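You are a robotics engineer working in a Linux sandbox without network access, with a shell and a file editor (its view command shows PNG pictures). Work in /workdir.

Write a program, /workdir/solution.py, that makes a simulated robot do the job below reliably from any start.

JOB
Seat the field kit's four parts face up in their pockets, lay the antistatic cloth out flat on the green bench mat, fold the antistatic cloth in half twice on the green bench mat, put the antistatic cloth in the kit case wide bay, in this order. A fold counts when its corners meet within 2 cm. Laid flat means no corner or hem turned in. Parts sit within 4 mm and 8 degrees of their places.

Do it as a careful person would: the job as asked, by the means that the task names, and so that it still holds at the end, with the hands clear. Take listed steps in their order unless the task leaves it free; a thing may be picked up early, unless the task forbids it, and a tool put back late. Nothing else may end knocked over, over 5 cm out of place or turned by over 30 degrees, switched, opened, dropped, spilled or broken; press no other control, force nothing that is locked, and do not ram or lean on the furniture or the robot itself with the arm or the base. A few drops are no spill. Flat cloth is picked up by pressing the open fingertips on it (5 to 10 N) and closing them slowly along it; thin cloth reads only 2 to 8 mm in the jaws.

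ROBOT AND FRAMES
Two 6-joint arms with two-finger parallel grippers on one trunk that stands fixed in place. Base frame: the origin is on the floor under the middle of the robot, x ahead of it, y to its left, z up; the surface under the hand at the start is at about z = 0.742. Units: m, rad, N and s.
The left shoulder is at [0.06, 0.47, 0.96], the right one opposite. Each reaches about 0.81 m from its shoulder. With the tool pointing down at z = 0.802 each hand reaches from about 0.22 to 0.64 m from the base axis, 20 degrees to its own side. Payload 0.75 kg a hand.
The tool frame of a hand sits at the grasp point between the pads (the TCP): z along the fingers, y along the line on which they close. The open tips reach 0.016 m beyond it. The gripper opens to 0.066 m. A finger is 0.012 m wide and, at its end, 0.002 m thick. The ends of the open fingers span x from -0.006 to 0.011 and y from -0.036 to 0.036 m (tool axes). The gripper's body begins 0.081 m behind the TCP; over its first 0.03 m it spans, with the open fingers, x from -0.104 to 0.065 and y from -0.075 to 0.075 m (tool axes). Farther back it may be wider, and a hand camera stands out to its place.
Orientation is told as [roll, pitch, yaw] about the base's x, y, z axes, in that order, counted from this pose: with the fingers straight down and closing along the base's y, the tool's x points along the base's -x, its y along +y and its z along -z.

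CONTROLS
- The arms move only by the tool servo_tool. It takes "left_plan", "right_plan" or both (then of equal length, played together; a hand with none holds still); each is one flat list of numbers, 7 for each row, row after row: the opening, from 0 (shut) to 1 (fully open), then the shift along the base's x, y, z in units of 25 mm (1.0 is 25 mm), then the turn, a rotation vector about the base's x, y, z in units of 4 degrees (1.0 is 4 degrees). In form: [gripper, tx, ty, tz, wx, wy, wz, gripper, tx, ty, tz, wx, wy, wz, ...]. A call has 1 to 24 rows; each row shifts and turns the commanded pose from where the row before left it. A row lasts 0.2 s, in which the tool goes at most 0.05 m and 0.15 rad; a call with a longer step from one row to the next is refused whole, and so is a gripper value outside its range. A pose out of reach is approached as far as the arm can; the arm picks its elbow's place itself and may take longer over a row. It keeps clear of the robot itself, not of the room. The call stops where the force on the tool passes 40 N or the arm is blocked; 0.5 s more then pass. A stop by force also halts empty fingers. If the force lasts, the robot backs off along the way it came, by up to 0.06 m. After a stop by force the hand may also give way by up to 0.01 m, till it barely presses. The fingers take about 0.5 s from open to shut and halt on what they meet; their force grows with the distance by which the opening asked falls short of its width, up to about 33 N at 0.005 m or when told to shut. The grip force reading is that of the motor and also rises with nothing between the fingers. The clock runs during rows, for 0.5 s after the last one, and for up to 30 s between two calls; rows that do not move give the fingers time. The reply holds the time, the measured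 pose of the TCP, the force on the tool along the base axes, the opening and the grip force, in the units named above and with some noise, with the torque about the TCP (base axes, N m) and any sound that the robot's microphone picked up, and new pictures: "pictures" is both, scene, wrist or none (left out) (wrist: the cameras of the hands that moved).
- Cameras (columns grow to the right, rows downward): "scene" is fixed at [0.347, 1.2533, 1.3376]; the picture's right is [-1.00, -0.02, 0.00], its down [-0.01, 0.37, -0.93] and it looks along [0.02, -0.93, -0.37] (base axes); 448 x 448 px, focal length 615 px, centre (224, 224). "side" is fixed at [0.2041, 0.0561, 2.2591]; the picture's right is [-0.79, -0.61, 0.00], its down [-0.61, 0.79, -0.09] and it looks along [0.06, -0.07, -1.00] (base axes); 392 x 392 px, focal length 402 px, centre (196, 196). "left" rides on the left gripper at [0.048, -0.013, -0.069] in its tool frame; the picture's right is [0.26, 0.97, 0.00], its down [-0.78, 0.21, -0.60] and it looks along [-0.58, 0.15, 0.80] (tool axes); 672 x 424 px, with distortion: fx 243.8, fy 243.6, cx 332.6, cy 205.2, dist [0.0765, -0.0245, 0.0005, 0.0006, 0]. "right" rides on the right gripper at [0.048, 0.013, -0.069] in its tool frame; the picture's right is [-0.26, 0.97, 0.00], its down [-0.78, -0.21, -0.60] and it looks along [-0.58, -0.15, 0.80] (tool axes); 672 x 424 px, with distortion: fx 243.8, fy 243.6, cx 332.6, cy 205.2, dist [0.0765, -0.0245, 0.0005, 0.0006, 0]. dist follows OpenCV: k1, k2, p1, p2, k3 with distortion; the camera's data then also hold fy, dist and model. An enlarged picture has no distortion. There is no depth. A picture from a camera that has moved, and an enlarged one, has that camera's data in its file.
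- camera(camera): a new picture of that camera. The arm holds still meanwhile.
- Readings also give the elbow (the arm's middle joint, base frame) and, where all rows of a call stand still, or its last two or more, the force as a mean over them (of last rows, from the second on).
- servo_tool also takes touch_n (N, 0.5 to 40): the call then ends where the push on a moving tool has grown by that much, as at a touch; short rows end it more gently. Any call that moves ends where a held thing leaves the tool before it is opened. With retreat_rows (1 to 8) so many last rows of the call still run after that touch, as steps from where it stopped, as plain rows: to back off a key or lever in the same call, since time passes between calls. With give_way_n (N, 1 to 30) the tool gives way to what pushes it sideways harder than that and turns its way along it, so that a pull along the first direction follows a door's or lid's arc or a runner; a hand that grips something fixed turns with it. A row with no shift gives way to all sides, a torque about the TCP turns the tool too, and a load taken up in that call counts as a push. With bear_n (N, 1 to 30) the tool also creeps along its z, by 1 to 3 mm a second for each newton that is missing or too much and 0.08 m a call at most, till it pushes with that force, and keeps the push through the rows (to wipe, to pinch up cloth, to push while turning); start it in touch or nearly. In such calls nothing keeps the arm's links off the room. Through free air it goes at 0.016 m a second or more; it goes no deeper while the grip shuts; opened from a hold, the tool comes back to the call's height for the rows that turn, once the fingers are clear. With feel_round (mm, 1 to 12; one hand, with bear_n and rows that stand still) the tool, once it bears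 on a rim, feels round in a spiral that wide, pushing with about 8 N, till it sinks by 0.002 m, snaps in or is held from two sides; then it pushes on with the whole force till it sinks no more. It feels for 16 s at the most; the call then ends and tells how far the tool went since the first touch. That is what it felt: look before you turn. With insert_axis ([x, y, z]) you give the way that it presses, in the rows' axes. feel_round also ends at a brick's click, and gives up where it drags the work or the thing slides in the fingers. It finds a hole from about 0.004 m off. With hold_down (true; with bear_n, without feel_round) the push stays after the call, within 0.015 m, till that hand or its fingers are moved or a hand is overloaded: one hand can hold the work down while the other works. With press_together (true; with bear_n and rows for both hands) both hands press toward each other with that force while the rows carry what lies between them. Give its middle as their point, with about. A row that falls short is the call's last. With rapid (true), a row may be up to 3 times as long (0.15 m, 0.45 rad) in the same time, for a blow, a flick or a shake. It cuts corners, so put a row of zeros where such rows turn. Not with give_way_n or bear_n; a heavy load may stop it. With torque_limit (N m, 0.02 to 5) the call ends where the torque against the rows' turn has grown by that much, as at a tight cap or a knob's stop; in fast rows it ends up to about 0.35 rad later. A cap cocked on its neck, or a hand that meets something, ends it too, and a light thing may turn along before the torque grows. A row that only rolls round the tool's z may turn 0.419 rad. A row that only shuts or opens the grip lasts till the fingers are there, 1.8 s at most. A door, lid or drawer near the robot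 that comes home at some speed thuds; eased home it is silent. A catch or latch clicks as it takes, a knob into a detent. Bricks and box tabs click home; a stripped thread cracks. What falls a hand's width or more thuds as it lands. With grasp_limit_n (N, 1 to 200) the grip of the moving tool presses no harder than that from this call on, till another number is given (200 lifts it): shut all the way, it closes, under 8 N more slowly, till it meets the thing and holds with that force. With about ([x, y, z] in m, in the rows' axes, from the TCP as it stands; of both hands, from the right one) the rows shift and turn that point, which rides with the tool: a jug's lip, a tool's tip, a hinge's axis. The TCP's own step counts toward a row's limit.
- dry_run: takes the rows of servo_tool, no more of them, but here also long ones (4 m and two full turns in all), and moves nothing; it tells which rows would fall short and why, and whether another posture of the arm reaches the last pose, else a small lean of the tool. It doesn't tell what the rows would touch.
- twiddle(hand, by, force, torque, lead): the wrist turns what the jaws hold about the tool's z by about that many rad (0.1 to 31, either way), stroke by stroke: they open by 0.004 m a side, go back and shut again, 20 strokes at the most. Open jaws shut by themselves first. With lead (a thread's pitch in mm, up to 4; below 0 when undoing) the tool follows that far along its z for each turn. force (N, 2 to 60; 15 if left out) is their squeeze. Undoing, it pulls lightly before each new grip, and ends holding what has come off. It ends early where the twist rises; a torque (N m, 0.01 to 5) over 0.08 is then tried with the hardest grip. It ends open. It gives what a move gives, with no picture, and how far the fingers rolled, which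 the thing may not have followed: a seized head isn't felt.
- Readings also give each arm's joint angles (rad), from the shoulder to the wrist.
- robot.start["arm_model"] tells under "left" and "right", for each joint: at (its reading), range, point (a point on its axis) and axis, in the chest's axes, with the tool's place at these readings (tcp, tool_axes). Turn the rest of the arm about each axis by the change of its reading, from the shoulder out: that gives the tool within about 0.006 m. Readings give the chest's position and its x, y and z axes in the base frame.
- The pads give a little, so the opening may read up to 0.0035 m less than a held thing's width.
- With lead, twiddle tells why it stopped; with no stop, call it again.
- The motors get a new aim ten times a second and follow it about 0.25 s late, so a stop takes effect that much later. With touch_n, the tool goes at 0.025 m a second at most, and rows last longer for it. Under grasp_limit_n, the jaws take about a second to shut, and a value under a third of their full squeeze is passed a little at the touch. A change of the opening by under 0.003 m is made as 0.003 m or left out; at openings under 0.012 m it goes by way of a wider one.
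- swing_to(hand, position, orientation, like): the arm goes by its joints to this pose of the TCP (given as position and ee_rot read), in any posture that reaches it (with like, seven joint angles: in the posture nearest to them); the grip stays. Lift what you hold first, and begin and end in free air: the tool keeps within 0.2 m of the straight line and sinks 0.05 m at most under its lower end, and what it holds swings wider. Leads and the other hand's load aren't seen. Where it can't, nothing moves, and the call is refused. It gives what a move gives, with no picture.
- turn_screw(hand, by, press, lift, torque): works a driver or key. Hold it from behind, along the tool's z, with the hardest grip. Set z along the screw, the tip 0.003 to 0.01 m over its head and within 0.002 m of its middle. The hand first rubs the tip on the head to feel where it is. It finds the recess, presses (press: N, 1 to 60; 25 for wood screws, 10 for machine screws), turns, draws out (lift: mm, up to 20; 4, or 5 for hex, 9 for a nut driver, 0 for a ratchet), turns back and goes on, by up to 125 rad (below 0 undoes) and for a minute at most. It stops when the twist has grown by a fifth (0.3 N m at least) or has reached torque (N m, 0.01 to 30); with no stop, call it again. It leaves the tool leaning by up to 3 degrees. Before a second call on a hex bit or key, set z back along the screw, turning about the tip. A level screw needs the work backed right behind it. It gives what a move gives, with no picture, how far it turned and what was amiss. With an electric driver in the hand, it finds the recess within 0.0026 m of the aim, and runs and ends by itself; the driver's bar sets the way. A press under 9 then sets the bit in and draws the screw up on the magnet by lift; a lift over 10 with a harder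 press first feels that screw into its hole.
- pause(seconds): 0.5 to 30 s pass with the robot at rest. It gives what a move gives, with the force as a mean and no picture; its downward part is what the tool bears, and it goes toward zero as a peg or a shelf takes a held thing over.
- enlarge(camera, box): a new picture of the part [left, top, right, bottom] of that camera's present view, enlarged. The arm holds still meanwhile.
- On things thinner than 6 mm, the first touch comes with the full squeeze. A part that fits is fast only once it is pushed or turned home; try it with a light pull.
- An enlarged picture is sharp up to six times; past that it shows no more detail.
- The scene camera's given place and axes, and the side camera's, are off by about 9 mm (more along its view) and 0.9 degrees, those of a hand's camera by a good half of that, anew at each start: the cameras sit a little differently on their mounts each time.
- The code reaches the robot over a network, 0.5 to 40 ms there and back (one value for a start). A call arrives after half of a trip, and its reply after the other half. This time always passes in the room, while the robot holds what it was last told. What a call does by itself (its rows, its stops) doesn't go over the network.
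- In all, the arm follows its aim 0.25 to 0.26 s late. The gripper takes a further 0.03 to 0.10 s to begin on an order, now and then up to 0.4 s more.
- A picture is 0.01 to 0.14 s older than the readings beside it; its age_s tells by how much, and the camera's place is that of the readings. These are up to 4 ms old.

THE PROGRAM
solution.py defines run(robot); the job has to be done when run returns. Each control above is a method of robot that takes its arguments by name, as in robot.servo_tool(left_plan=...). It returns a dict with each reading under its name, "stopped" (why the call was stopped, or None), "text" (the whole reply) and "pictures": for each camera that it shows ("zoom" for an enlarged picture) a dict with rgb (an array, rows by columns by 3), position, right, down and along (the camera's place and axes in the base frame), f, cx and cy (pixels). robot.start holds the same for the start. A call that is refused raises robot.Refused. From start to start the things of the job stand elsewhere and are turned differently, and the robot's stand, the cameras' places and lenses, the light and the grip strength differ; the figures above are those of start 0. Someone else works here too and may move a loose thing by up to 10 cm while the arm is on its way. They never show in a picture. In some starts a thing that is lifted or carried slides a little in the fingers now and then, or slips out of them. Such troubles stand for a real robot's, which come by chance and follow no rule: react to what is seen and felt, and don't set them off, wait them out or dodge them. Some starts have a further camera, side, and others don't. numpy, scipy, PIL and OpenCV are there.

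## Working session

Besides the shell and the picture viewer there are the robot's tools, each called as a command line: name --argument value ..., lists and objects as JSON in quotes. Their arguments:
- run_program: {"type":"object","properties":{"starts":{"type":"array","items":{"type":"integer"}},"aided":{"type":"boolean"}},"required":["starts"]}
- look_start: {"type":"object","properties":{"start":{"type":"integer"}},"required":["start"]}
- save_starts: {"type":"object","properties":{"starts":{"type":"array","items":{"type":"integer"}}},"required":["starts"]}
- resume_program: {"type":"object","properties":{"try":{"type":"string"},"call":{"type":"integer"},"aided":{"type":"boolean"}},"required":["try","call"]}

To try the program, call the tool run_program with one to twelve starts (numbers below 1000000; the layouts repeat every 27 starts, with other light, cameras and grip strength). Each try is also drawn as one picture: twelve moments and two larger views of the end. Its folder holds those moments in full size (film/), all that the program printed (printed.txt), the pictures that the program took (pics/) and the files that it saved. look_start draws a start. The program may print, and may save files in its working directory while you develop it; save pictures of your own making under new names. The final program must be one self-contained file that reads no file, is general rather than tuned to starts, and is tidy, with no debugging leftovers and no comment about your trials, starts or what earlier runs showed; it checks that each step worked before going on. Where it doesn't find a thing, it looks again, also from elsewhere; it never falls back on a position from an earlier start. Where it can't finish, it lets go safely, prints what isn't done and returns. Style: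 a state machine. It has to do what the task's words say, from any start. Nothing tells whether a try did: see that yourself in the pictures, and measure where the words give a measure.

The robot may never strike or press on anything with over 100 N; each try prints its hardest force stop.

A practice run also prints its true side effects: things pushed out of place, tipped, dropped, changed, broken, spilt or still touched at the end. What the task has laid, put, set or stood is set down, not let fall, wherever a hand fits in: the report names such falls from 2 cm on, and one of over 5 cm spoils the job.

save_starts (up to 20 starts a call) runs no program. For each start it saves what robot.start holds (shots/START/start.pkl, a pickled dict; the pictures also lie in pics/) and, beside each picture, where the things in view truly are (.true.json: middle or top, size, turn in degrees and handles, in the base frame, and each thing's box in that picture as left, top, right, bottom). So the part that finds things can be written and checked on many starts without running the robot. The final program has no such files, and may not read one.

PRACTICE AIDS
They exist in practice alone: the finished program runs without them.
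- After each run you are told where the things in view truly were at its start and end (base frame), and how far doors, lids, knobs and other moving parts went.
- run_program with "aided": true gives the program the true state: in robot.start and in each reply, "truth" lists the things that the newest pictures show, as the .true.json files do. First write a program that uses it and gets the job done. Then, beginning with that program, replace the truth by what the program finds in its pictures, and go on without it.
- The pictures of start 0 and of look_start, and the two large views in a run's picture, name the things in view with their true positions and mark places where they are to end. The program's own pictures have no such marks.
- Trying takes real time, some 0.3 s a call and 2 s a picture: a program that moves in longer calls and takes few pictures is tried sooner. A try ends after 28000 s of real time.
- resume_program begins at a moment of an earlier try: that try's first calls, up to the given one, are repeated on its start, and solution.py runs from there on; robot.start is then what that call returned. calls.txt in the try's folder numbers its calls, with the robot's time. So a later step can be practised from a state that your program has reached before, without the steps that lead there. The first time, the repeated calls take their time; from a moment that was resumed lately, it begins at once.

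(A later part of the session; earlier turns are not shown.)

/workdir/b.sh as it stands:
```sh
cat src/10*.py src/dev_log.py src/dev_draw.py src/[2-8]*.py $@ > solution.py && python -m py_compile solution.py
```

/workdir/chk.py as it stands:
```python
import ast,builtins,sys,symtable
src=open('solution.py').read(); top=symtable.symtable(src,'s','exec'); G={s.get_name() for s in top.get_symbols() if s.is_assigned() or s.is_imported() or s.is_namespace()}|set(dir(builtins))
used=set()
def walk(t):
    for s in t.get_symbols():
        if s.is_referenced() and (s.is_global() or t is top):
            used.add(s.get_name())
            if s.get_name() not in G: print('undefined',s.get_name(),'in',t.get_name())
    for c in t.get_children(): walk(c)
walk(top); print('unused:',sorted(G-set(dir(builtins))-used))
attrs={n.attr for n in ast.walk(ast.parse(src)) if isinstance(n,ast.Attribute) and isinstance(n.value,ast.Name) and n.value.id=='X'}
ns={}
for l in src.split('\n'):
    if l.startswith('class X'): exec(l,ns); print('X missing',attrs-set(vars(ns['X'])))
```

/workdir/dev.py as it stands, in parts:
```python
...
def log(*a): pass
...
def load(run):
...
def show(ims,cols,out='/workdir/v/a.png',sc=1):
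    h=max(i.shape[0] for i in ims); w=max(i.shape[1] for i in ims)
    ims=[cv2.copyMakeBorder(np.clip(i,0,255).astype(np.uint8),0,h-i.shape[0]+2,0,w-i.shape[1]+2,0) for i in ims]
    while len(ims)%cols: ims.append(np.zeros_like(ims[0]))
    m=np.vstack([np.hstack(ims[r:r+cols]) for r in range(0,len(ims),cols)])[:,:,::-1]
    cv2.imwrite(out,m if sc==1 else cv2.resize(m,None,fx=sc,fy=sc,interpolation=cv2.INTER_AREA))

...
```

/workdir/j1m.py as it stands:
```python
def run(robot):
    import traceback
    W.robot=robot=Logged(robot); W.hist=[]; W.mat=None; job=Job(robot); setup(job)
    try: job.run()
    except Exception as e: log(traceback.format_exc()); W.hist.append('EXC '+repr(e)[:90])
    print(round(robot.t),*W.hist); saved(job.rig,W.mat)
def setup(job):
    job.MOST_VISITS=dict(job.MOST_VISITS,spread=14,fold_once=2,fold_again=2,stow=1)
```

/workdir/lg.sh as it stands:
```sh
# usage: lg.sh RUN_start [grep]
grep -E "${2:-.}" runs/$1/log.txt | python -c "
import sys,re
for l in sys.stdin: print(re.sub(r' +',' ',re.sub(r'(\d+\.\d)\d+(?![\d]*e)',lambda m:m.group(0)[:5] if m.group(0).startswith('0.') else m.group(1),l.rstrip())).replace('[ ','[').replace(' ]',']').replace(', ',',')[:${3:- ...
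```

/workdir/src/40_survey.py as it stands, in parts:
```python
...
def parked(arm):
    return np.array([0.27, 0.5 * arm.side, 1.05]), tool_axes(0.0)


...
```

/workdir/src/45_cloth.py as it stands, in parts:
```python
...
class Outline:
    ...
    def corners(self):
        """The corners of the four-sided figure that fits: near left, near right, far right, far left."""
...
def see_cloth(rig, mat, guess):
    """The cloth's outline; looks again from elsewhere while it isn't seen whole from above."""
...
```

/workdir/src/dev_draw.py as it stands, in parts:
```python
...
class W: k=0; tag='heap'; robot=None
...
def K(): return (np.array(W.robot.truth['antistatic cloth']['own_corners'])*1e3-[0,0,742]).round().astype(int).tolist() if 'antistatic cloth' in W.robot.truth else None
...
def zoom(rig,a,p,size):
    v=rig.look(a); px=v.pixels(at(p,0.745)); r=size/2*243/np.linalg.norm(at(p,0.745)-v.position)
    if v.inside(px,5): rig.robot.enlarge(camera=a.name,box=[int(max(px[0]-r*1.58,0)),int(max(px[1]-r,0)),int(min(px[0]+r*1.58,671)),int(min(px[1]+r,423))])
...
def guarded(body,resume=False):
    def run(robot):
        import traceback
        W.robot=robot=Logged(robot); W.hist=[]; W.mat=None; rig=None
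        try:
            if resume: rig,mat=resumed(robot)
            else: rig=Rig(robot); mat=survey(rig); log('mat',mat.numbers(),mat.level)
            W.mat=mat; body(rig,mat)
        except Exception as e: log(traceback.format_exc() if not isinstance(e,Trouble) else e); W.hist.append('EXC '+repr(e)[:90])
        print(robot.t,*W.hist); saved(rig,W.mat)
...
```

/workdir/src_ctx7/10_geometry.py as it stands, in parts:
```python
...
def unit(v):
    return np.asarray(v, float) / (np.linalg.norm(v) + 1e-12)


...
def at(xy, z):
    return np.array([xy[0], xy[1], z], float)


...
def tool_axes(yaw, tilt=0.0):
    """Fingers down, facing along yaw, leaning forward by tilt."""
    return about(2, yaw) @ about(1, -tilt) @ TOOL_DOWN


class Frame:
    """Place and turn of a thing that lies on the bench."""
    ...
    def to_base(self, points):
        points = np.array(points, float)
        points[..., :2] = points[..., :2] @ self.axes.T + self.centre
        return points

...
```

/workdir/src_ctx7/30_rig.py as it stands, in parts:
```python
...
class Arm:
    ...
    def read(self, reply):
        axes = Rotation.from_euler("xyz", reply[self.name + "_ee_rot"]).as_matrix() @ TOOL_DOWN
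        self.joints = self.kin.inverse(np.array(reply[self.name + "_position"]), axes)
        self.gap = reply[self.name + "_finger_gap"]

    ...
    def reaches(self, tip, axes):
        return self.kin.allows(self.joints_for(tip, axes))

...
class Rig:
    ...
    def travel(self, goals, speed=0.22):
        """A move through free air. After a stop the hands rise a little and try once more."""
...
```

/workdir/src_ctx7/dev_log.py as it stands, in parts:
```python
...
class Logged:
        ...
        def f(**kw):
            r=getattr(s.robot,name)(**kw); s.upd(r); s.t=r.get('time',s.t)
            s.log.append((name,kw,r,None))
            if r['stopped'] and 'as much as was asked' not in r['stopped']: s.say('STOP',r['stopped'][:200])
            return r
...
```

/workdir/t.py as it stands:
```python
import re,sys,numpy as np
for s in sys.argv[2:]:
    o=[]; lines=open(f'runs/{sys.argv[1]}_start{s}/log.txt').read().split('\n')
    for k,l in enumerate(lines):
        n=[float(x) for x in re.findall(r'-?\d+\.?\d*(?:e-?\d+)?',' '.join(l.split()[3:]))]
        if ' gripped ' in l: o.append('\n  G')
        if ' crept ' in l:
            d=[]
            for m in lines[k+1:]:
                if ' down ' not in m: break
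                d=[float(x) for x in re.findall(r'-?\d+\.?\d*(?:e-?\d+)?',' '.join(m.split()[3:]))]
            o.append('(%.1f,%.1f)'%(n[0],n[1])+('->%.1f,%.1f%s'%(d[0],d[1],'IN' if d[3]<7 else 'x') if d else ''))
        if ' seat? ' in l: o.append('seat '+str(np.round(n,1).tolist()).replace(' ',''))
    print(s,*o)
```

```bash
cd /workdir; sh lg.sh 051_start10 "STATE|case|TROUB|close|gripped|sight|STOP" 130 | awk 'NR<12 || (NR>19 && NR<34)'; python t.py 051 10 13 | cut -c1-420; sh lg.sh 051_start17 "seat\?|KIT|STATE (seat|check_kit)" 130 | sed -n 9,32p
```

```text
0 t0 STATE calibrate
40 t37 STATE seat_part
43 t41 case 4662.5 [0.518 0.278 0.753] 0.006 0.598 148
46 t45 close fuse pack [6.9 -7.8 0.753] 0.678 85 0.003 0.022
49 t46 close fuse pack [0.238 0.743 0.220] 0.971 48 0.003 0.022
57 t53 gripped [-1.0 0.583 -0.845] 0.021 0.022
61 t58 sight [-4.5 -29.3 0.531] 1.7 77 [-0.629 -0.171 -0.096] [0.02 6.5 -0.029] 1.1 44
68 t64 sight [0.147 1.5 -1.0] 0.722 136 [0.626 0.196 -4.1] [0.009 1.6 0.021] 1.2 32
82 t74 sight [0.972 -0.739 -1.1] 0.581 152 [0.157 0.485 -2.9] [-0.012 1.5 0.016] 1.2 38
94 t84 sight [-0.43 -0.003 -0.045] 0.628 113 [-0.414 0.620 -1.4] [-0.011 1.7 0.001] 1.0 39
107 t93 sight [0.989 -0.113 -0.145] 0.680 120 [-0.055 0.999 -2.1] [-0.026 1.4 0.025] 1.1 39
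245 t198 TROUBLE the fuse pack won't go into its pocket
249 t209 STOP stopped in row 4 (left hand): the held thing left the tool; the commanded pose is now the measured one
250 t209 STATE seat_part
253 t213 case 3493.2 [0.534 0.421 0.754] 0.381 1.3 92
268 t226 close fuse pack [-2.5 -9.2 0.067] 2.4 5 0.003 0.022
268 t226 TROUBLE the fuse pack isn't where it was
270 t228 STATE seat_part
273 t231 case 4067.0 [0.526 0.418 0.753] 0.384 0.982 128
291 t247 TROUBLE the case or a part isn't to be seen
293 t249 STATE seat_part
296 t252 case 4267.9 [0.526 0.418 0.753] 0.382 1.1 128
314 t266 TROUBLE the case or a part isn't to be seen
316 t269 STATE seat_part
319 t271 case 4158.9 [0.526 0.418 0.753] 0.381 1.1 133
10 
  G (-0.1,-0.0)->-0.3,0.2x (-0.2,0.2)->-0.4,0.1x (0.5,-0.5)->-0.7,-0.3x (0.6,-0.6)->-1.5,1.2x (0.1,0.5)->-0.7,-1.2x (0.1,-0.1)->1.0,-1.1x (0.2,0.3)->0.6,-0.3x (0.1,0.2)->0.7,-1.1x (-0.2,-0.3)->1.9,0.2x (-0.3,0.3)->-0.8,0.6x (0.4,-0.7)->-0.6,-0.9x (-0.1,0.1)->-1.3,0.3x
13 
  G (0.9,-0.8) (0.1,-0.1)->-0.3,-0.7IN seat [-1.2,0.2,0.8,-0.4,3.2,0.3,125.0] 
  G 
  G (0.7,-0.9) (0.6,0.4)->0.8,-1.1x (0.1,-0.1)->0.5,-1.6x (0.9,-0.4)->-2.0,0.6x (0.6,0.9) (0.5,-0.2)->1.9,-1.2x (0.1,-0.5)->0.1,0.6x (0.1,-0.2)->-0.4,0.3x (0.2,-0.1)->2.6,-0.6x (0.4,0.7)->0.2,-0.3x (0.2,-0.4)->0.5,-1.2x (1.0,0.0) 
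  G (0.4,0.1)->0.5,-1.0x (0.2,0.2)->0.4,-0.5x (0.1,-0.5)->-1.1,-0.2x (-0.2,-0.2)->-0.5,0.0x (0.0,-0.5)->-0.1,-1.1x (0.4,0.1)->0.8,-1.9x (0.6,0.1)->1.5,-0.3x (-0.2,0.4)->0.4,-1.0x (-0.1,0.3)->1.2,-0.4x (0.8,-0.3)->0.1,0.8x (0.5,-0.5)->0.2,-1.3x (0.7,-0.4)->-0.6,0.1x 
  G (-0.4,-0.2)->2.2,-1.8x (0.6,-0.7)->-0.0,-0.2x (1.3,-0.4) (1.0,-0.6) (-0.3,-0.2)->0.1,-0.5x (0.2,0.4)->-1.1,-0.3x (-0.1,0.4)->-0.7,1.4x (0.5,0.1)->-0.9,-0.6x (-0.2,-0.1)->1.9,-0.1x (0.2,0.1)->-1.1,1.2x (0.1,-0.1)->0.1,-1.7x (0.1,0.0)->-0.3,-0.0x 
  G (1.4,-0.7) (-0.5,0.0)->1.2,-0.0x (0.5,0.2)->-0.6,-1.0x (0.0,-0.3)->0.2,0.2x (0.3,0.2)->-0.5,-1.3x (0.4,0.1)->1.1,-1.2x (0.0,0.0)->-0.3,0.9x (0.6,0.3)->-0.2,-1.1x (-0.1,0.1)->1.9,-0.4x (0.7,0.4)->-0.0,-0.2x (-0.0,-0.3)->-0.0,-1.0x (0.0,-0.5)->-1.2,0.4x 
  G (-0.1,-0.2)->0.4,-2.0x (0.2,0.2)->1.1,-0.9x (0.2,-0.6)->0.2,0.5x (0.2,-0.3)->0.4,-0.6x (0.4,0.2)->-0.5,-1.1x (0.5,-0.2)->-0.6,0.1x (0.4,0.0)->-0.2,1.0x (-0.1,0.2)->-0.7,-0.6x (-0.0,0.4)->0.7,0.3IN seat [-0.3,1.5,6.8,0.0,7.5,0.9,105.0] 
  G (-0.3,0.2)->-0.4,-0.3x (-0.1,0.1)->2.0,-1.5x (0.5,0.0)->-0.3,-0.4x (0.7,0.2)->0.4,-0.6x (0.3,-0.3)->-0.7,-0.2x (-0.0,0.6)->1.7,-0.6x (1.2,0.7) (0.4,-0.6)->-0.3,-0.8x (-0.0,0.1)->0.5,-0.3x (0.4,0.3)->0.9,-0.4x (-0.2,-0.2)->0.7,-1.4x (-0.0,0.4)->1.6,-0.7x 
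  G (-0.2,-0.2)->1.0,-1.2x (-0.2,-0.2)->0.6,-0.7x (0.4,-0.8)->-0.6,0.8x (1.2,-0.7) (0.2,-0.5)->-0.4,-0.1x (0.2,-0.5)->2.0,0.3IN seat [1.0,-0.1,7.1,0.0,0.8,1.1,95.0] 
  G (0.3,-0.3)->1.6,-1.3x (-0.3,-0.2)->0.4,-0.3x (0.7,-0.2)->-0.2,-0.1x (0.8,-0.1)->-0.6,0.6x (0.1,-0.3)->-1.4,0.5x (0.3,-0.0)->-0.2,0.3x (0.2,-0.4)->-0.0,1.1x (-0.1,0.5)->-0.3,-1.3x (0.3,-0.1)->0.1,-0.9x (0.5,0.0)->-0.1,-0.3x (0.7,-0.4)->0.1,-1.1x (0.1,0.1)->-1.5,0.8x 
  G (-0.3,-0.1)->-0.2,-1.5x (0.6,0.0)->0.1,-0.5x (0.5,-0.2)->-0.5,0.4x (-0.1,-0.3)->1.2,-0.0IN seat [0.8,-0.6,7.5,0.0,0.0,1.2,97.0] 
  G (0.5,-0.8)->0.9,0.2IN seat [-1.4,2.2,1.1,0.0,9.7,0.8,126.0] 
  G
192 t172 STATE check_kit
195 t174 seat? fuse pack [-0.943 0.098 1.5] -0.246 0.547 0.181 143
195 t174 seat? cord reel [0.137 -0.090 2.6] 0.0 0.272 0.149 156
195 t174 seat? strap tester [-1.0 7.6 6.5] 0.124 1.6 0.456 103
195 t174 seat? earthing block [-0.085 3.2 -1.9] 0.584 4.1 0.229 149
198 t176 seat? strap tester [-1.1 1.5 7.2] -0.481 3.3 0.283 180
198 t176 KIT [[-0.8,-1.0,0.0,0.0,0.0],[1.2,0.2,0.0,0.0,0.0],[-0.8,0.6,0.0,0.0,0.0],[-0.8,-0.0,2.0,0.0,0.0]]
198 t176 STATE seat_part
238 t214 seat? strap tester [-1.0 0.393 1.0] 0.794 0.979 0.353 99
238 t214 STATE check_kit
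241 t219 seat? fuse pack [-0.837 -0.140 1.2] -0.225 0.038 0.165 138
241 t219 seat? cord reel [0.227 -0.145 2.6] 0.0 0.518 0.145 150
241 t219 seat? strap tester [-0.120 7.0 2.7] 1.6 1.0 0.745 126
241 t219 seat? earthing block [-0.014 3.0 -2.0] 0.386 3.6 0.259 143
244 t221 seat? strap tester [-0.622 -0.156 6.1] 1.5 2.6 0.302 178
244 t221 KIT [[-0.8,-1.0,0.0,0.0,0.0],[1.2,0.2,0.0,0.0,0.0],[-0.8,-0.4,0.0,1.0,0.0],[-0.8,-0.0,2.0,0.0,0.0]]
244 t221 STATE seat_part
282 t258 seat? strap tester [-1.4 0.257 2.1] 0.103 1.2 0.506 104
282 t258 STATE check_kit
285 t262 seat? fuse pack [-0.877 -0.316 1.4] -0.191 0.243 0.187 139
285 t262 seat? cord reel [0.231 -0.286 2.5] 0.0 0.432 0.139 151
285 t262 seat? strap tester [-1.1 6.2 5.1] 0.158 1.6 0.345 119
285 t262 seat? earthing block [-0.030 2.9 -2.0] 0.609 3.5 0.229 145
288 t264 seat? strap tester [-1.1 0.647 6.7] -0.269 3.1 0.315 177
```

```bash
cd /workdir; python - <<'E'
from dev import *
L,rig,V,extra=load('051_start10'); last=None
for i,(n,kw,r) in enumerate(L):
    for t in r.get('truth') or []:
        if t['name']=='kit case' and (t['centre'],t['yaw'])!=last: last=(t['centre'],t['yaw']); print(i,r.get('time'),last)
ids=[i for i in V if V[i].arm=='left']; print(ids[:40])
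show([V[i].rgb for i in (ids[9],ids[12],ids[13],ids[14],ids[24],ids[26])],3,sc=0.45)
E
```

```text
0 0.0 ([0.528, 0.272, 0.753], -180.0)
59 57.7 ([0.52, 0.244, 0.753], 180.0)
74 68.6 ([0.52, 0.244, 0.753], -180.0)
75 69.3 ([0.52, 0.244, 0.753], 180.0)
79 72.8 ([0.52, 0.244, 0.753], -180.0)
81 74.5 ([0.52, 0.244, 0.753], 180.0)
88 79.5 ([0.52, 0.244, 0.753], -180.0)
89 80.2 ([0.52, 0.244, 0.753], 180.0)
91 82.0 ([0.52, 0.244, 0.753], -180.0)
97 86.1 ([0.52, 0.244, 0.753], 180.0)
105 92.6 ([0.52, 0.244, 0.753], -180.0)
110 95.7 ([0.52, 0.244, 0.753], 180.0)
116 100.7 ([0.52, 0.244, 0.753], -180.0)
117 101.8 ([0.52, 0.244, 0.753], 180.0)
118 102.5 ([0.52, 0.244, 0.753], -180.0)
121 104.9 ([0.52, 0.244, 0.753], 180.0)
133 113.9 ([0.52, 0.244, 0.753], -180.0)
146 123.1 ([0.52, 0.244, 0.753], 180.0)
149 125.6 ([0.52, 0.244, 0.753], -180.0)
150 126.6 ([0.52, 0.244, 0.753], 180.0)
151 127.5 ([0.52, 0.244, 0.753], -180.0)
163 135.9 ([0.52, 0.244, 0.753], 180.0)
182 150.5 ([0.52, 0.244, 0.753], -180.0)
183 151.2 ([0.52, 0.244, 0.753], 180.0)
184 152.3 ([0.52, 0.244, 0.753], -180.0)
191 157.2 ([0.52, 0.244, 0.753], 180.0)
196 161.2 ([0.52, 0.244, 0.753], -180.0)
197 161.9 ([0.52, 0.244, 0.753], 180.0)
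198 162.9 ([0.52, 0.244, 0.753], -180.0)
206 168.4 ([0.52, 0.244, 0.753], 180.0)
229 186.3 ([0.52, 0.244, 0.753], -180.0)
233 189.5 ([0.52, 0.244, 0.753], 180.0)
244 197.4 ([0.52, 0.244, 0.753], -180.0)
245 198.2 ([0.52, 0.244, 0.753], 180.0)
246 202.7 ([0.538, 0.411, 0.753], -160.0)
[2, 25, 28, 31, 34, 37, 40, 43, 46, 49, 61, 68, 82, 94, 107, 123, 138, 156, 175, 189, 204, 220, 235, 253, 256, 259, 262, 265, 268, 273, 276, 279, 282, 285, 288, 291, 296, 299, 302, 305]
```

View /workdir/v/a.png

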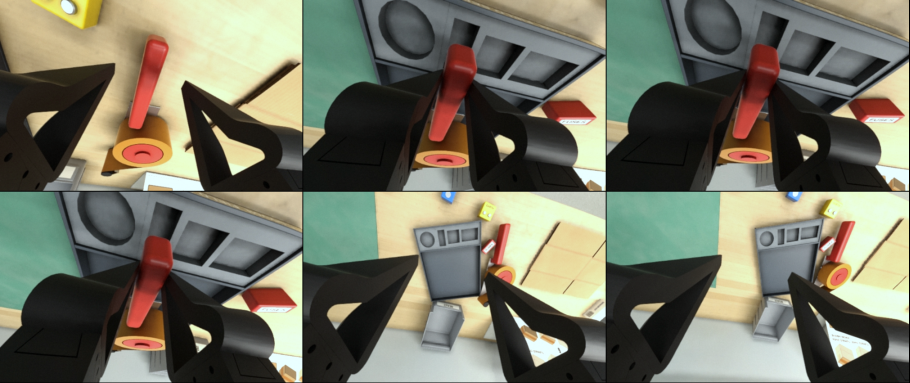

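```bash
cd /workdir; sh lg.sh 051_start13 "crept|TROUB|TRUE|gripped|sight" 135 | sed -n '8,22p'; sh lg.sh 051_start13 "down" 100 | sed -n '12,24p'; sh lg.sh 051_start13 "TRUE" 100; python - <<'E'
from dev import *
L,rig,V,extra=load('051_start10'); a=V[43].rgb
L,rig,V2,extra=load('051_start13'); ids=[i for i in V2 if V2[i].arm=='left' and V2[i].gap<0.06 and i>100]; print(ids[:12])
show([a[:,100:600],V[46].rgb[:,100:600],V2[ids[2]].rgb[:,100:600]],3,sc=0.65)
E
```

```text
105 t94 gripped [-0.834 -1.6 -0.665] 0.046 0.049
108 t98 TROUBLE the cord reel slipped out of the fingers
126 t116 gripped [-0.52 1.8 -0.331] 0.047 0.049
130 t120 sight [3.5 -1.6 -1.1] 0.698 262 [-3.0 0.132 3.9] [0.009 -13.6 0.000] 0.685 88
138 t126 sight [-0.951 0.201 -0.147] 0.130 185 [-3.8 0.461 3.8] [0.006 -1.3 -0.000] 0.856 78
142 t129 crept [0.722 -0.852 0.740] [0.307 -0.678 0.459] [-3.8,1.2,16.0,0.0,166.0]
149 t134 sight [0.005 -0.281 -0.057] 0.107 194 [-3.7 0.486 4.1] [-0.017 1.3 -0.003] 0.812 81
153 t137 crept [0.572 0.383 0.962] [0.014 1.7 -0.054] [-2.8,-0.8,17.0,0.0,165.0]
160 t142 sight [-0.050 0.375 0.040] 0.129 187 [-4.0 0.578 3.9] [-0.007 -1.0 0.000] 0.809 87
166 t147 crept [0.148 -0.068 -0.363] [0.245 -1.2 -0.074] [-3.8,0.2,17.0,0.0,167.0]
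176 t154 sight [-0.313 -0.449 0.059] 0.118 189 [-3.8 0.408 4.5] [-0.02 -0.54 -0.004] 0.908 103
183 t160 crept [0.921 -0.356 1.4] [0.317 -0.336 -0.027] [-5.8,1.2,16.0,0.0,165.0]
193 t167 sight [0.09 0.110 -0.166] 0.121 212 [-3.9 0.463 4.4] [0.006 0.302 -0.000] 0.743 97
199 t172 crept [0.647 0.901 -0.339] [0.31 0.887 -0.199] [-4.8,-0.8,18.0,0.0,165.0]
206 t176 sight [0.018 -0.010 0.185] 0.123 201 [-4.1 0.661 4.5] [0.009 -0.001 0.000] 0.890 80
211 t180 down [0.726 -0.697 -0.260] 15.7 3.1
212 t181 down [1.9 -1.2 -0.815] 15.1 6.5
223 t190 down [-0.539 1.0 -2.3] 13.6 3.4
224 t190 down [0.102 0.600 -4.7] 11.2 5.0
234 t198 down [-1.5 0.719 -1.7] 14.2 2.7
235 t199 down [-0.412 0.318 -2.7] 13.2 5.7
247 t208 down [1.5 0.030 0.098] 16.0 3.1
248 t209 down [2.5 -0.609 -0.120] 15.8 6.8
262 t219 down [-0.955 0.385 -1.3] 14.6 3.5
263 t220 down [0.244 -0.321 -2.7] 13.2 6.2
274 t229 down [-0.169 -0.598 0.256] 16.2 3.7
275 t230 down [0.540 -1.2 -1.0] 14.9 6.4
325 t276 down [0.090 -0.615 -0.605] 15.3 3.4
90 t81 TRUE [-0.8,-0.0,0.0,0.0,0.0]
1018 t828 TRUE [-1.8,0.2,7.0,0.0,160.0]
1332 t1078 TRUE [-0.8,0.2,7.0,0.0,161.0]
1603 t1295 TRUE [-0.8,-0.8,7.0,0.0,160.0]
1639 t1327 TRUE [0.2,1.2,0.0,0.0,180.0]
[130, 138, 149, 160, 176, 193, 206, 218, 231, 243, 256, 268]
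```

View /workdir/v/a.png

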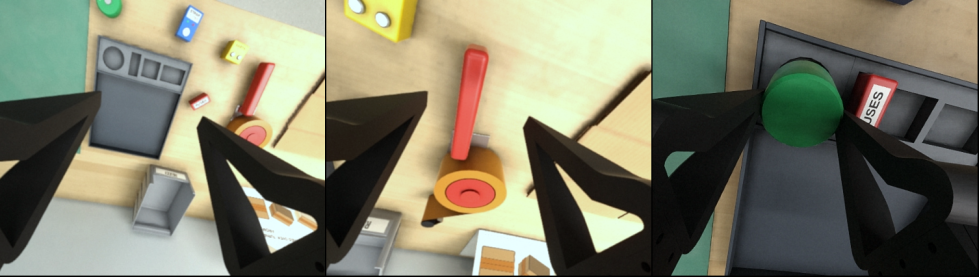

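```bash
cd /workdir; cat > fl.py <<'E'
import re,sys,numpy as np
def nums(l): return [float(x) for x in re.findall(r'-?\d+\.?\d*(?:e-?\d+)?',l)]
for s in sys.argv[2:]:
    on=False
    for l in open(f'runs/{sys.argv[1]}_start{s}/log.txt'):
        w=l.split()
        if len(w)<3: continue
        t=' '.join(w[3:])
        if w[2]=='STATE': on=w[3] in('fold_once','fold_again','stow'); 
        if w[2]=='STATE' and on: print('\n'+s,w[0],w[3],end=': ')
        if w[2]=='RES' and '[[' in t and 'None' not in t:
            n=nums(t[2:]); k=np.array(n[:12]).reshape(4,3); 
            if w[3]=='F1':
                k=k[np.argsort(k[:,1])]; o=[]
                for p in (k[:2],k[2:]): p=p[np.argsort(p[:,2])]; o.append([*(p[1]-p[0])[:2],p[1,2]])
                print('=> R,L',np.array(o).astype(int).tolist(),n[-1],end='')
            else: k=k[np.argsort(k[:,2])]; print('=>',w[3],k[0].astype(int).tolist(),(k[1:]-[*k[0,:2],0]).astype(int).tolist(),n[-1],end='')
        if not on: continue
        if w[2]=='level': n=nums(t); print('V(%.1f %.1f>%.1f %.1f)'%(n[0],n[2],n[4],n[5]),end=' ')
        if w[2]=='slid': n=nums(t); print('%s d%.0f s%.0f/%.0f a%.0f'%(w[3][0],n[0]*1e3,n[1]*1e3,n[2]*1e3,n[3]*1e3),end=' ')
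        if w[2]=='P': print('t%s g%.1f'%(w[7],float(w[8])*1e3),end='; ')
        if w[2] in('TROUBLE','STOP'): print(t[:50],end=' ')
E
python fl.py 051 1 2 4 6 8 17 | tr -d ' ' | sed 's/[=;:]/& /g'; python - <<'E'
from dev import *
ims=[]
for s in (1,2,4,6,8,17):
    lines=[l.split() for l in open(f'runs/051_start{s}/log.txt')]
    i=[int(l[0]) for l in lines if l[2:4]==['RES','F1']][-1]; j=[int(l[0]) for l in lines if l[2:4]==['RES','F2']][-1]
    fs=sorted(glob.glob(f'runs/051_start{s}/pics/*zoom.png')); n=[int(f.split('/')[-1].split('_')[0]) for f in fs]
    a=[f for f,k in zip(fs,n) if k>i][:3]
    ims+=[cv2.resize(cv2.imread(f)[:,:,::-1],(w,170),interpolation=cv2.INTER_AREA) for f,w in zip(a,(270,170,170))]
show([np.hstack(ims[k:k+3]) for k in range(0,18,3)],2)
E
```

```text
1467fold_once: ld-1s21/14a-4rd-2s-5/14a2t0.07g1.3; t0.07g1.8; = >R,L[[9,-8,11],[22,2,4]]0.491
1514fold_again: stoppedinrow1(lefthand): theheldthingleftld2s14/14a6t0.06g3.4; Traceback (most recent call last):
  File "/workdir/fl.py", line 19, in <module>
    if w[2]=='level': n=nums(t); print('V(%.1f %.1f>%.1f %.1f)'%(n[0],n[2],n[4],n[5]),end=' ')
                                                                      ~^^^
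IndexError: list index out of range
```

View /workdir/v/a.png

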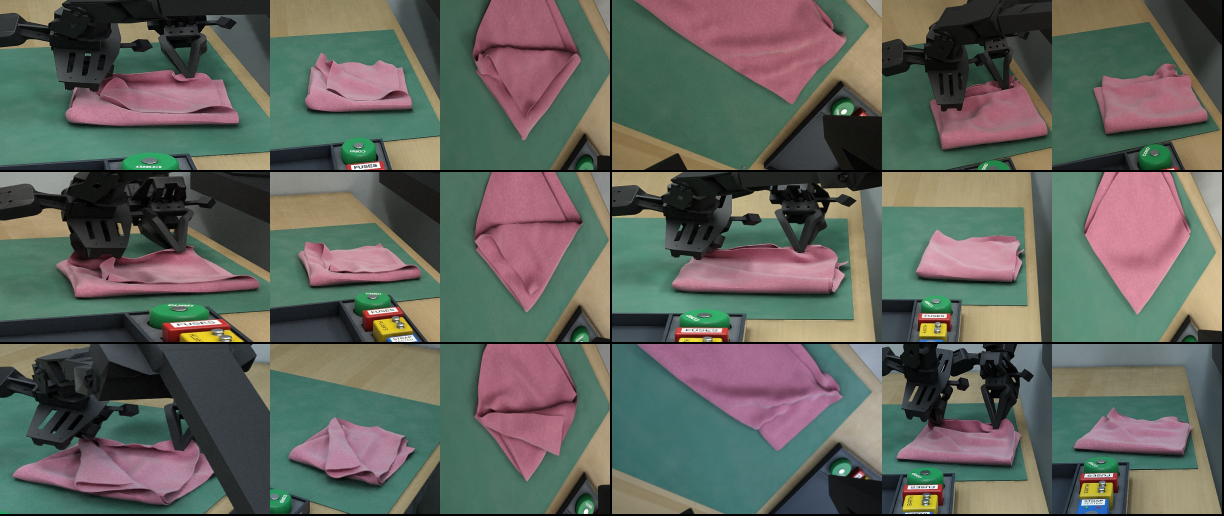

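```bash
cd /workdir; sed -i "s/for l in open(f'runs\/{sys.argv\[1\]}_start{s}\/log.txt'):/for l in open(f'runs\/{sys.argv[1]}_start{s}\/log.txt').read().replace(']\\\\n ','] ').split('\\\\n'):/" fl.py; sed -i "s/print(t\[:50\],end=' ')/print('['+t[-25:]+']' if w[2]=='TROUBLE' else '!',end=' ')/" fl.py; python fl.py 051 1 2 4 6 8 17 | sed 's/, /,/g'
```

```text
1 467 fold_once: l d-1 s21/14 a-4 r d-2 s-5/14 a2 t0.07 g1.3; t0.07 g1.8; => R,L [[9,-8,11],[22,2,4]] 0.491
1 514 fold_again: ! l d2 s14/14 a6 t0.06 g3.4; V(3.7 -1.6>1.6 2.1) r d-4 s20/18 a3 t0.26 g1.8; => F2 [308,-128,3] [[-16,20,5],[-3,20,5],[134,128,31]] 0.259
1 595 stow: V(6.6 -1.9>2.2 2.8) l d1 s25/22 a1 t0.20 g3.1; => ST [484,208,3] [[17,-18,3],[17,2,5],[118,116,18]] 0.302
2 510 fold_once: ! ! l d-0 s19/14 a-3 r d0 s19/14 a3 t0.07 g2.0; t0.07 g1.7; => R,L [[7,7,5],[-29,29,2]] 0.473
2 555 fold_again: l d3 s12/14 a1 t0.06 g2.2; V(6.3 -1.7>1.2 1.8) ! r d-3 s17/18 a3 t0.26 g2.5; => F2 [276,-103,1] [[2,12,4],[8,-16,19],[26,34,30]] 0.251
2 639 stow: V(6.2 -1.6>1.9 2.5) l d1 s26/22 a-0 t0.11 g2.8; => ST [466,166,3] [[2,9,7],[1,-20,9],[21,19,34]] 0.286
4 373 fold_once: ! ! l d2 s13/14 a-6 r d1 s8/14 a3 t0.07 g2.4; t0.07 g1.4; [oth slipped out of a hand] 
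4 486 fold_once: ! l d-1 s15/14 a-2 r d0 s-7/14 a0 t0.07 g1.7; t0.07 g1.4; => R,L [[1,-3,13],[-7,3,9]] 0.459
4 535 fold_again: l d2 s11/14 a2 t0.06 g2.0; V(4.5 -1.6>2.0 2.6) ! r d-7 s18/18 a-0 t0.26 g8.8; => F2 [301,-120,1] [[10,16,3],[13,-3,12],[141,145,21]] 0.262
4 620 stow: V(6.4 -1.5>2.6 3.0) l d2 s23/22 a0 t0.11 g3.1; => ST [499,185,3] [[7,16,5],[62,125,8],[9,-3,15]] 0.298
6 429 fold_once: l d1 s17/14 a-4 r d3 s12/14 a2 t0.07 g2.5; t0.07 g2.3; => R,L [[-23,38,16],[-1,27,11]] 0.481
6 475 fold_again: l d2 s14/14 a2 t0.08 g2.3; V(6.3 -1.6>0.4 0.8) ! r d-1 s18/18 a9 t0.21 g2.3; => F2 [293,-114,1] [[-20,40,11],[-5,-8,15],[-9,20,21]] 0.254
6 556 stow: V(6.2 -1.4>2.4 3.0) l d4 s27/22 a1 t0.11 g3.4; => ST [511,179,3] [[1,-15,14],[-26,34,15],[-12,13,19]] 0.29
8 531 fold_once: l d3 s24/14 a-1 r d0 s15/14 a2 t0.07 g2.5; t0.07 g1.8; => R,L [[-2,-2,6],[-9,-9,19]] 0.466
8 579 fold_again: l d-0 s12/14 a3 t0.06 g2.8; V(4.8 -1.5>1.4 2.1) ! ! r d-7 s16/18 a4 t0.21 g2.1; => F2 [322,-129,1] [[7,-9,3],[-24,31,7],[23,166,28]] 0.263
8 662 stow: V(6.3 -1.6>2.7 3.2) l d-1 s32/22 a0 t0.16 g3.0; => ST [484,282,8] [[17,-100,9],[48,-119,10],[62,-129,27]] 0.289
17 689 fold_once: ! ! l d1 s10/14 a-4 r d4 s13/14 a3 ! t0.07 g2.4; t0.07 g0.0; ! r d-1 s18/17 a3 t0.06 g1.5; => R,L [[4,13,9],[-1,10,11]] 0.45
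17 762 fold_again: ! l d1 s15/14 a4 t0.08 g2.5; V(2.8 -1.4>1.5 2.1) r d-4 s18/18 a3 t0.40 g3.6; => F2 [265,-75,-1] [[23,9,5],[25,-21,11],[22,1,14]] 0.257
17 845 stow: V(6.1 -1.1>2.3 2.7) l d-0 s25/22 a1 t0.11 g3.2; => ST [468,205,3] [[22,14,6],[18,6,15],[23,-12,20]] 0.323
```

```bash
cd /workdir; cat > fl.py <<'E'
import re,sys,numpy as np
def nums(l): return [float(x) for x in re.findall(r'-?\d+\.?\d*(?:e-?\d+)?',l)]
def parse(run,s):
    on=False; out=[]; order=None; k0=None
    for l in open(f'runs/{run}_start{s}/log.txt').read().replace(']\n ','] ').split('\n'):
        w=l.split()
        if len(w)<3: continue
        t=' '.join(w[3:])
        if w[2]=='SEEN' and '[[' in t: k0=np.array(nums(t[t.index('[['):])[:12]).reshape(4,3)
        if w[2]=='STATE':
            on=w[3] in('fold_once','fold_again','stow')
            if w[3]=='fold_once':
                i=np.argsort(k0[:,0]); n,f=i[:2],i[2:]; n=n[np.argsort(k0[n,1])]; f=f[np.argsort(k0[f,1])]; order=[f[0],n[0],n[1],f[1]]
            if on: out.append(dict(s=s,call=int(w[0]),state=w[3],txt='',res=None,slid=[],V=[]))
        if w[2]=='RES' and '[[' in t and 'None' not in t and out:
            n=nums(t[2:]); k=np.array(n[:12]).reshape(4,3)[order]; o=out[-1]; o['k']=k; o['cover']=n[-1]; o['quad']=np.array(n[12:20]).reshape(4,2); o['end']=int(w[0])
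            if w[3]=='F1': o['res']=np.array([k[1]-[*k[0,:2],0],k[2]-[*k[3,:2],0]]); o['txt']+='=> R,L %s'%o['res'].astype(int).tolist()
            else: o['res']=k[1:]-[*k[0,:2],0]; o['max']=np.linalg.norm(k[:,None]-k,axis=-1).max(); o['txt']+='=> %s max %.0f'%(o['res'].astype(int).tolist(),o['max'])
        if not on: continue
        o=out[-1]
        if w[2]=='level': n=nums(t); o['txt']+='V(%.1f %.1f>%.1f %.1f) '%(n[0],n[2],n[4],n[5]); o['V'].append(n)
        if w[2]=='slid': n=nums(t); o['txt']+='%s d%.0f s%.0f/%.0f a%.0f '%(w[3][0],n[0]*1e3,n[1]*1e3,n[2]*1e3,n[3]*1e3); o['slid'].append([w[3][0]]+[x*1e3 for x in n[:4]])
        if w[2]=='P': o['txt']+='t%s g%.1f; '%(w[7],float(w[8])*1e3)
        if w[2]=='VAR': o['txt']+=t+' '; o['var']=t
        if w[2] in('TROUBLE','STOP'): o['txt']+='['+t[-25:]+']' if w[2]=='TROUBLE' else '!'
    return out
if __name__=='__main__':
    import os
    for s in sys.argv[2:]:
        for o in parse(sys.argv[1],s):
            if re.search(os.environ.get('ST','.'),o['state']): print(s,o['call'],o['state'][-5:],(o['txt'] if os.environ.get('FULL') else o.get('var','')+o['txt'][max(o['txt'].find('=>'),0):]).replace(', ',','))
E
python fl.py 051 1 2 4 6 8 17; sh lg.sh 051_start6 "end|placed" 200;  sh lg.sh 051_start2 "end|placed" 200; python - <<'E'
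from dev import *
ims=[]
for s in (1,2,4,6,8,17):
    lines=[l.split() for l in open(f'runs/051_start{s}/log.txt')]
    k=[int(l[3]) for l in lines if len(l)>4 and l[2]=='SEEN' and l[4]=='F1'][-1]
    ims+=[cv2.resize(cv2.imread(f'runs/051_start{s}/m%02d.png'%j)[120:360,60:400,::-1],None,fx=0.6,fy=0.6,interpolation=cv2.INTER_AREA) for j in (k-1,k)]
show(ims,6)
E
```

```text
1 467 _once => R,L [[9,-8,11],[22,2,4]]
1 514 again => [[13,0,5],[16,-20,3],[150,108,31]] max 187
1 595 stow => [[17,2,5],[17,-18,3],[118,116,18]] max 168
2 510 _once => R,L [[7,7,5],[-29,29,2]]
2 555 again => [[2,12,4],[8,-16,19],[26,34,30]] max 54
2 639 stow => [[2,9,7],[1,-20,9],[21,19,34]] max 50
4 373 _once !!l d2 s13/14 a-6 r d1 s8/14 a3 t0.07 g2.4; t0.07 g1.4; [oth slipped out of a hand]
4 486 _once => R,L [[1,-3,13],[-7,3,9]]
4 535 again => [[10,16,3],[13,-3,12],[141,145,21]] max 203
4 620 stow => [[7,16,5],[9,-3,15],[62,125,8]] max 140
6 429 _once => R,L [[-23,38,16],[-1,27,11]]
6 475 again => [[-20,40,11],[-5,-8,15],[-9,20,21]] max 50
6 556 stow => [[-26,34,15],[1,-15,14],[-12,13,19]] max 56
8 531 _once => R,L [[-2,-2,6],[-9,-9,19]]
8 579 again => [[-24,31,7],[7,-9,3],[23,166,28]] max 177
8 662 stow => [[-31,19,9],[14,-10,27],[-48,119,8]] max 144
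17 689 _once => R,L [[4,13,9],[-1,10,11]]
17 762 again => [[23,9,5],[25,-21,11],[22,1,14]] max 35
17 845 stow => [[22,14,6],[23,-12,20],[18,6,15]] max 31
457 t517 end [0.296 -0.116 0.081 0.343] [0.306 -0.116 0.] 101 0 0 [[450,43,144],[292,16,1],[308,-313,1],[454,-257,159]]
461 t524 placed [array([0.993,0.828 ,13.4]),array([-0.521,0.988,13.8])] [np.float64(0.022),np.float64(0.024)]
529 t601 end [0.368 -0.114 1.5 0.163] [0.380 -0.1 1.5] 83 15 49 [[307,48,145],[302,59,141],[293,-114,1],[273,-73,12]]
535 t609 placed [array([-2.1,0.337 ,17.0]),array([0.823,1.5,21.1])] [np.float64(0.024),np.float64(0.028)]
536 t609 peek placed [[303,-89,34],[304,-75,40],[293,-114,1],[273,-74,12]]
537 t566 end [0.301 -0.116 -0.033 0.343] [0.304 -0.14 0.] 78 0 43 [[437,24,127],[332,17,1],[292,-289,1],[457,-297,144]]
540 t571 placed [array([-0.287,-0.822 ,13.5]),array([0.253,-0.101,15.0])] [np.float64(0.021),np.float64(0.022)]
612 t648 end [0.361 -0.107 1.4 0.171] [0.373 -0.107 1.6] 74 7 51 [[322,37,157],[333,50,143],[276,-103,1],[279,-90,5]]
618 t656 placed [array([-0.549,-1.3,21.3]),array([-0.326,0.757,19.8])] [np.float64(0.025),np.float64(0.026)]
619 t656 peek placed [[293,-87,44],[307,-73,35],[276,-103,1],[278,-91,5]]
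```

View /workdir/v/a.png

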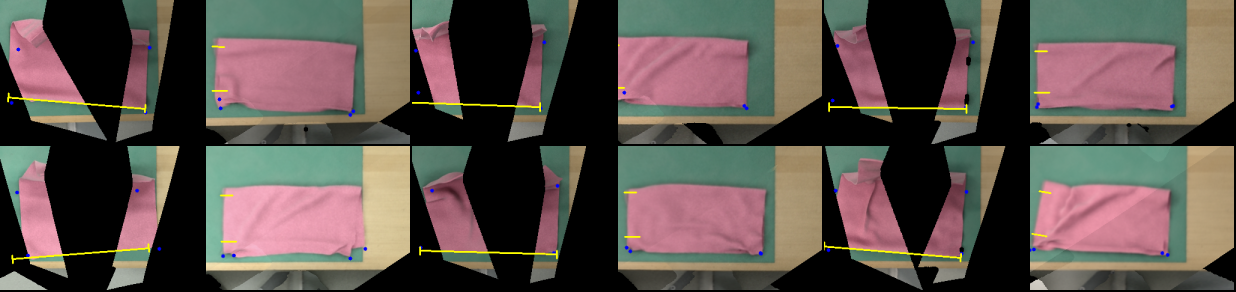

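```bash
cd /workdir; python - <<'E'
s=open('src/dev_draw.py').read()
s=s.replace("            W.mat=mat; body(rig,mat)","            W.mat=mat; mat.case=Frame(*mat.to_base([0.028,0.362]),mat.yaw); body(rig,mat)")
open('src/dev_draw.py','w').write(s)
E
cat > k1m.py <<'E'
def closeup(rig,arm,p,yaw,tilt,d,size=0.07):
    axes=tool_axes(yaw,tilt); ray=axes@unit([-0.2,0,1]); eye=p-d*ray; tip=eye+axes@(arm.TIP-arm.mount[0])
    if not arm.reaches(tip,axes): log('no',yaw,tilt); return
    rig.travel({arm:(tip,axes)}); zoom(rig,arm,p,size); log('close',yaw,tilt,K())
def body(rig,mat):
    L,R=rig.arms
    sh=see_cloth(rig,mat,mat.centre+[-0.1,0]); nl,nr,fr,fl=sh.corners(); rig.travel({L:parked(L)})
    for c in (nr,nl):
        p=at(c+0.01*unit(sh.centre-c),mat.level)
        for yaw,tilt in ((0.6,-0.2),(0.7,0.4),(0.7,0.8),(0.0,0.8)): closeup(rig,R,p,yaw,tilt,0.17)
run=guarded(body,True)
E
sh b.sh res.py k1m.py
```

```text
(no output)
```

resume_program --try "030_start4" --call 178 --aided true

```text
start 4: the program ran to its end; ended at 232 s after 35 calls; force stops 0; side effects: none; picture: runs/052_start4/film.png
truly, at the start (base frame, m): strap tester middle [0.316, 0.225, 0.757], turned 111.0 degrees; earthing block middle [0.443, 0.462, 0.759], turned -124.0 degrees; fuse pack middle [0.331, 0.481, 0.757], turned 179.0 degrees; cord reel middle [0.303, 0.305, 0.756], turned 123.0 degrees; antistatic cloth middle [0.511, -0.452, 0.757], its own corners [[0.38, -0.437, 0.741], [0.513, -0.388, 0.741], [0.569, -0.545, 0.741], [0.492, -0.563, 0.741]], 27% lying open; green bench mat top [0.5, -0.09, 0.742], turned -90.0 degrees; kit case wide bay top [0.565, 0.272, 0.744], turned -90.0 degrees; kit case middle [0.528, 0.272, 0.753], turned -180.0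 degrees
truly, at the end (base frame, m): strap tester middle [0.316, 0.225, 0.757], turned 111.0 degrees; earthing block middle [0.443, 0.462, 0.759], turned -124.0 degrees; fuse pack middle [0.331, 0.481, 0.757], turned 179.0 degrees; cord reel middle [0.303, 0.305, 0.756], turned 123.0 degrees; antistatic cloth middle [0.377, -0.111, 0.745], its own corners [[0.287, 0.06, 0.743], [0.298, 0.059, 0.745], [0.304, -0.28, 0.76], [0.3, -0.284, 0.744]], 50% lying open; green bench mat top [0.5, -0.09, 0.742], turned -90.0 degrees; kit case wide bay top [0.565, 0.272, 0.744], turned -90.0 degrees; kit case middle [0.528, 0.272, 0.753], turned -180.0 degrees; red tape gun middle [0.484, 0.595, 0.769], turned 8.0 degrees
231.5
```

```bash
cd /workdir; sh lg.sh 052_start4 "no |close" 60; python - <<'E'
from dev import *
fs=sorted(glob.glob('runs/052_start4/pics/*zoom.png'))
show([cv2.resize(cv2.imread(f)[:,80:592,::-1],None,fx=0.5,fy=0.5,interpolation=cv2.INTER_AREA) for f in fs],4)
E
```

```text
15 t219 close 0.6 -0.2 [[287,60,1],[298,59,3],[304,-280,18],
19 t222 close 0.7 0.4 [[287,60,1],[298,59,3],[304,-280,18],[
19 t222 no 0.7 0.8
23 t225 close 0.0 0.8 [[287,60,1],[298,59,3],[304,-280,18],[
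23 t225 no 0.6 -0.2
27 t228 close 0.7 0.4 [[287,60,1],[298,59,3],[304,-280,18],[
31 t230 close 0.7 0.8 [[287,60,1],[298,59,3],[304,-280,18],[
35 t232 close 0.0 0.8 [[287,60,1],[298,59,3],[304,-280,18],[
```

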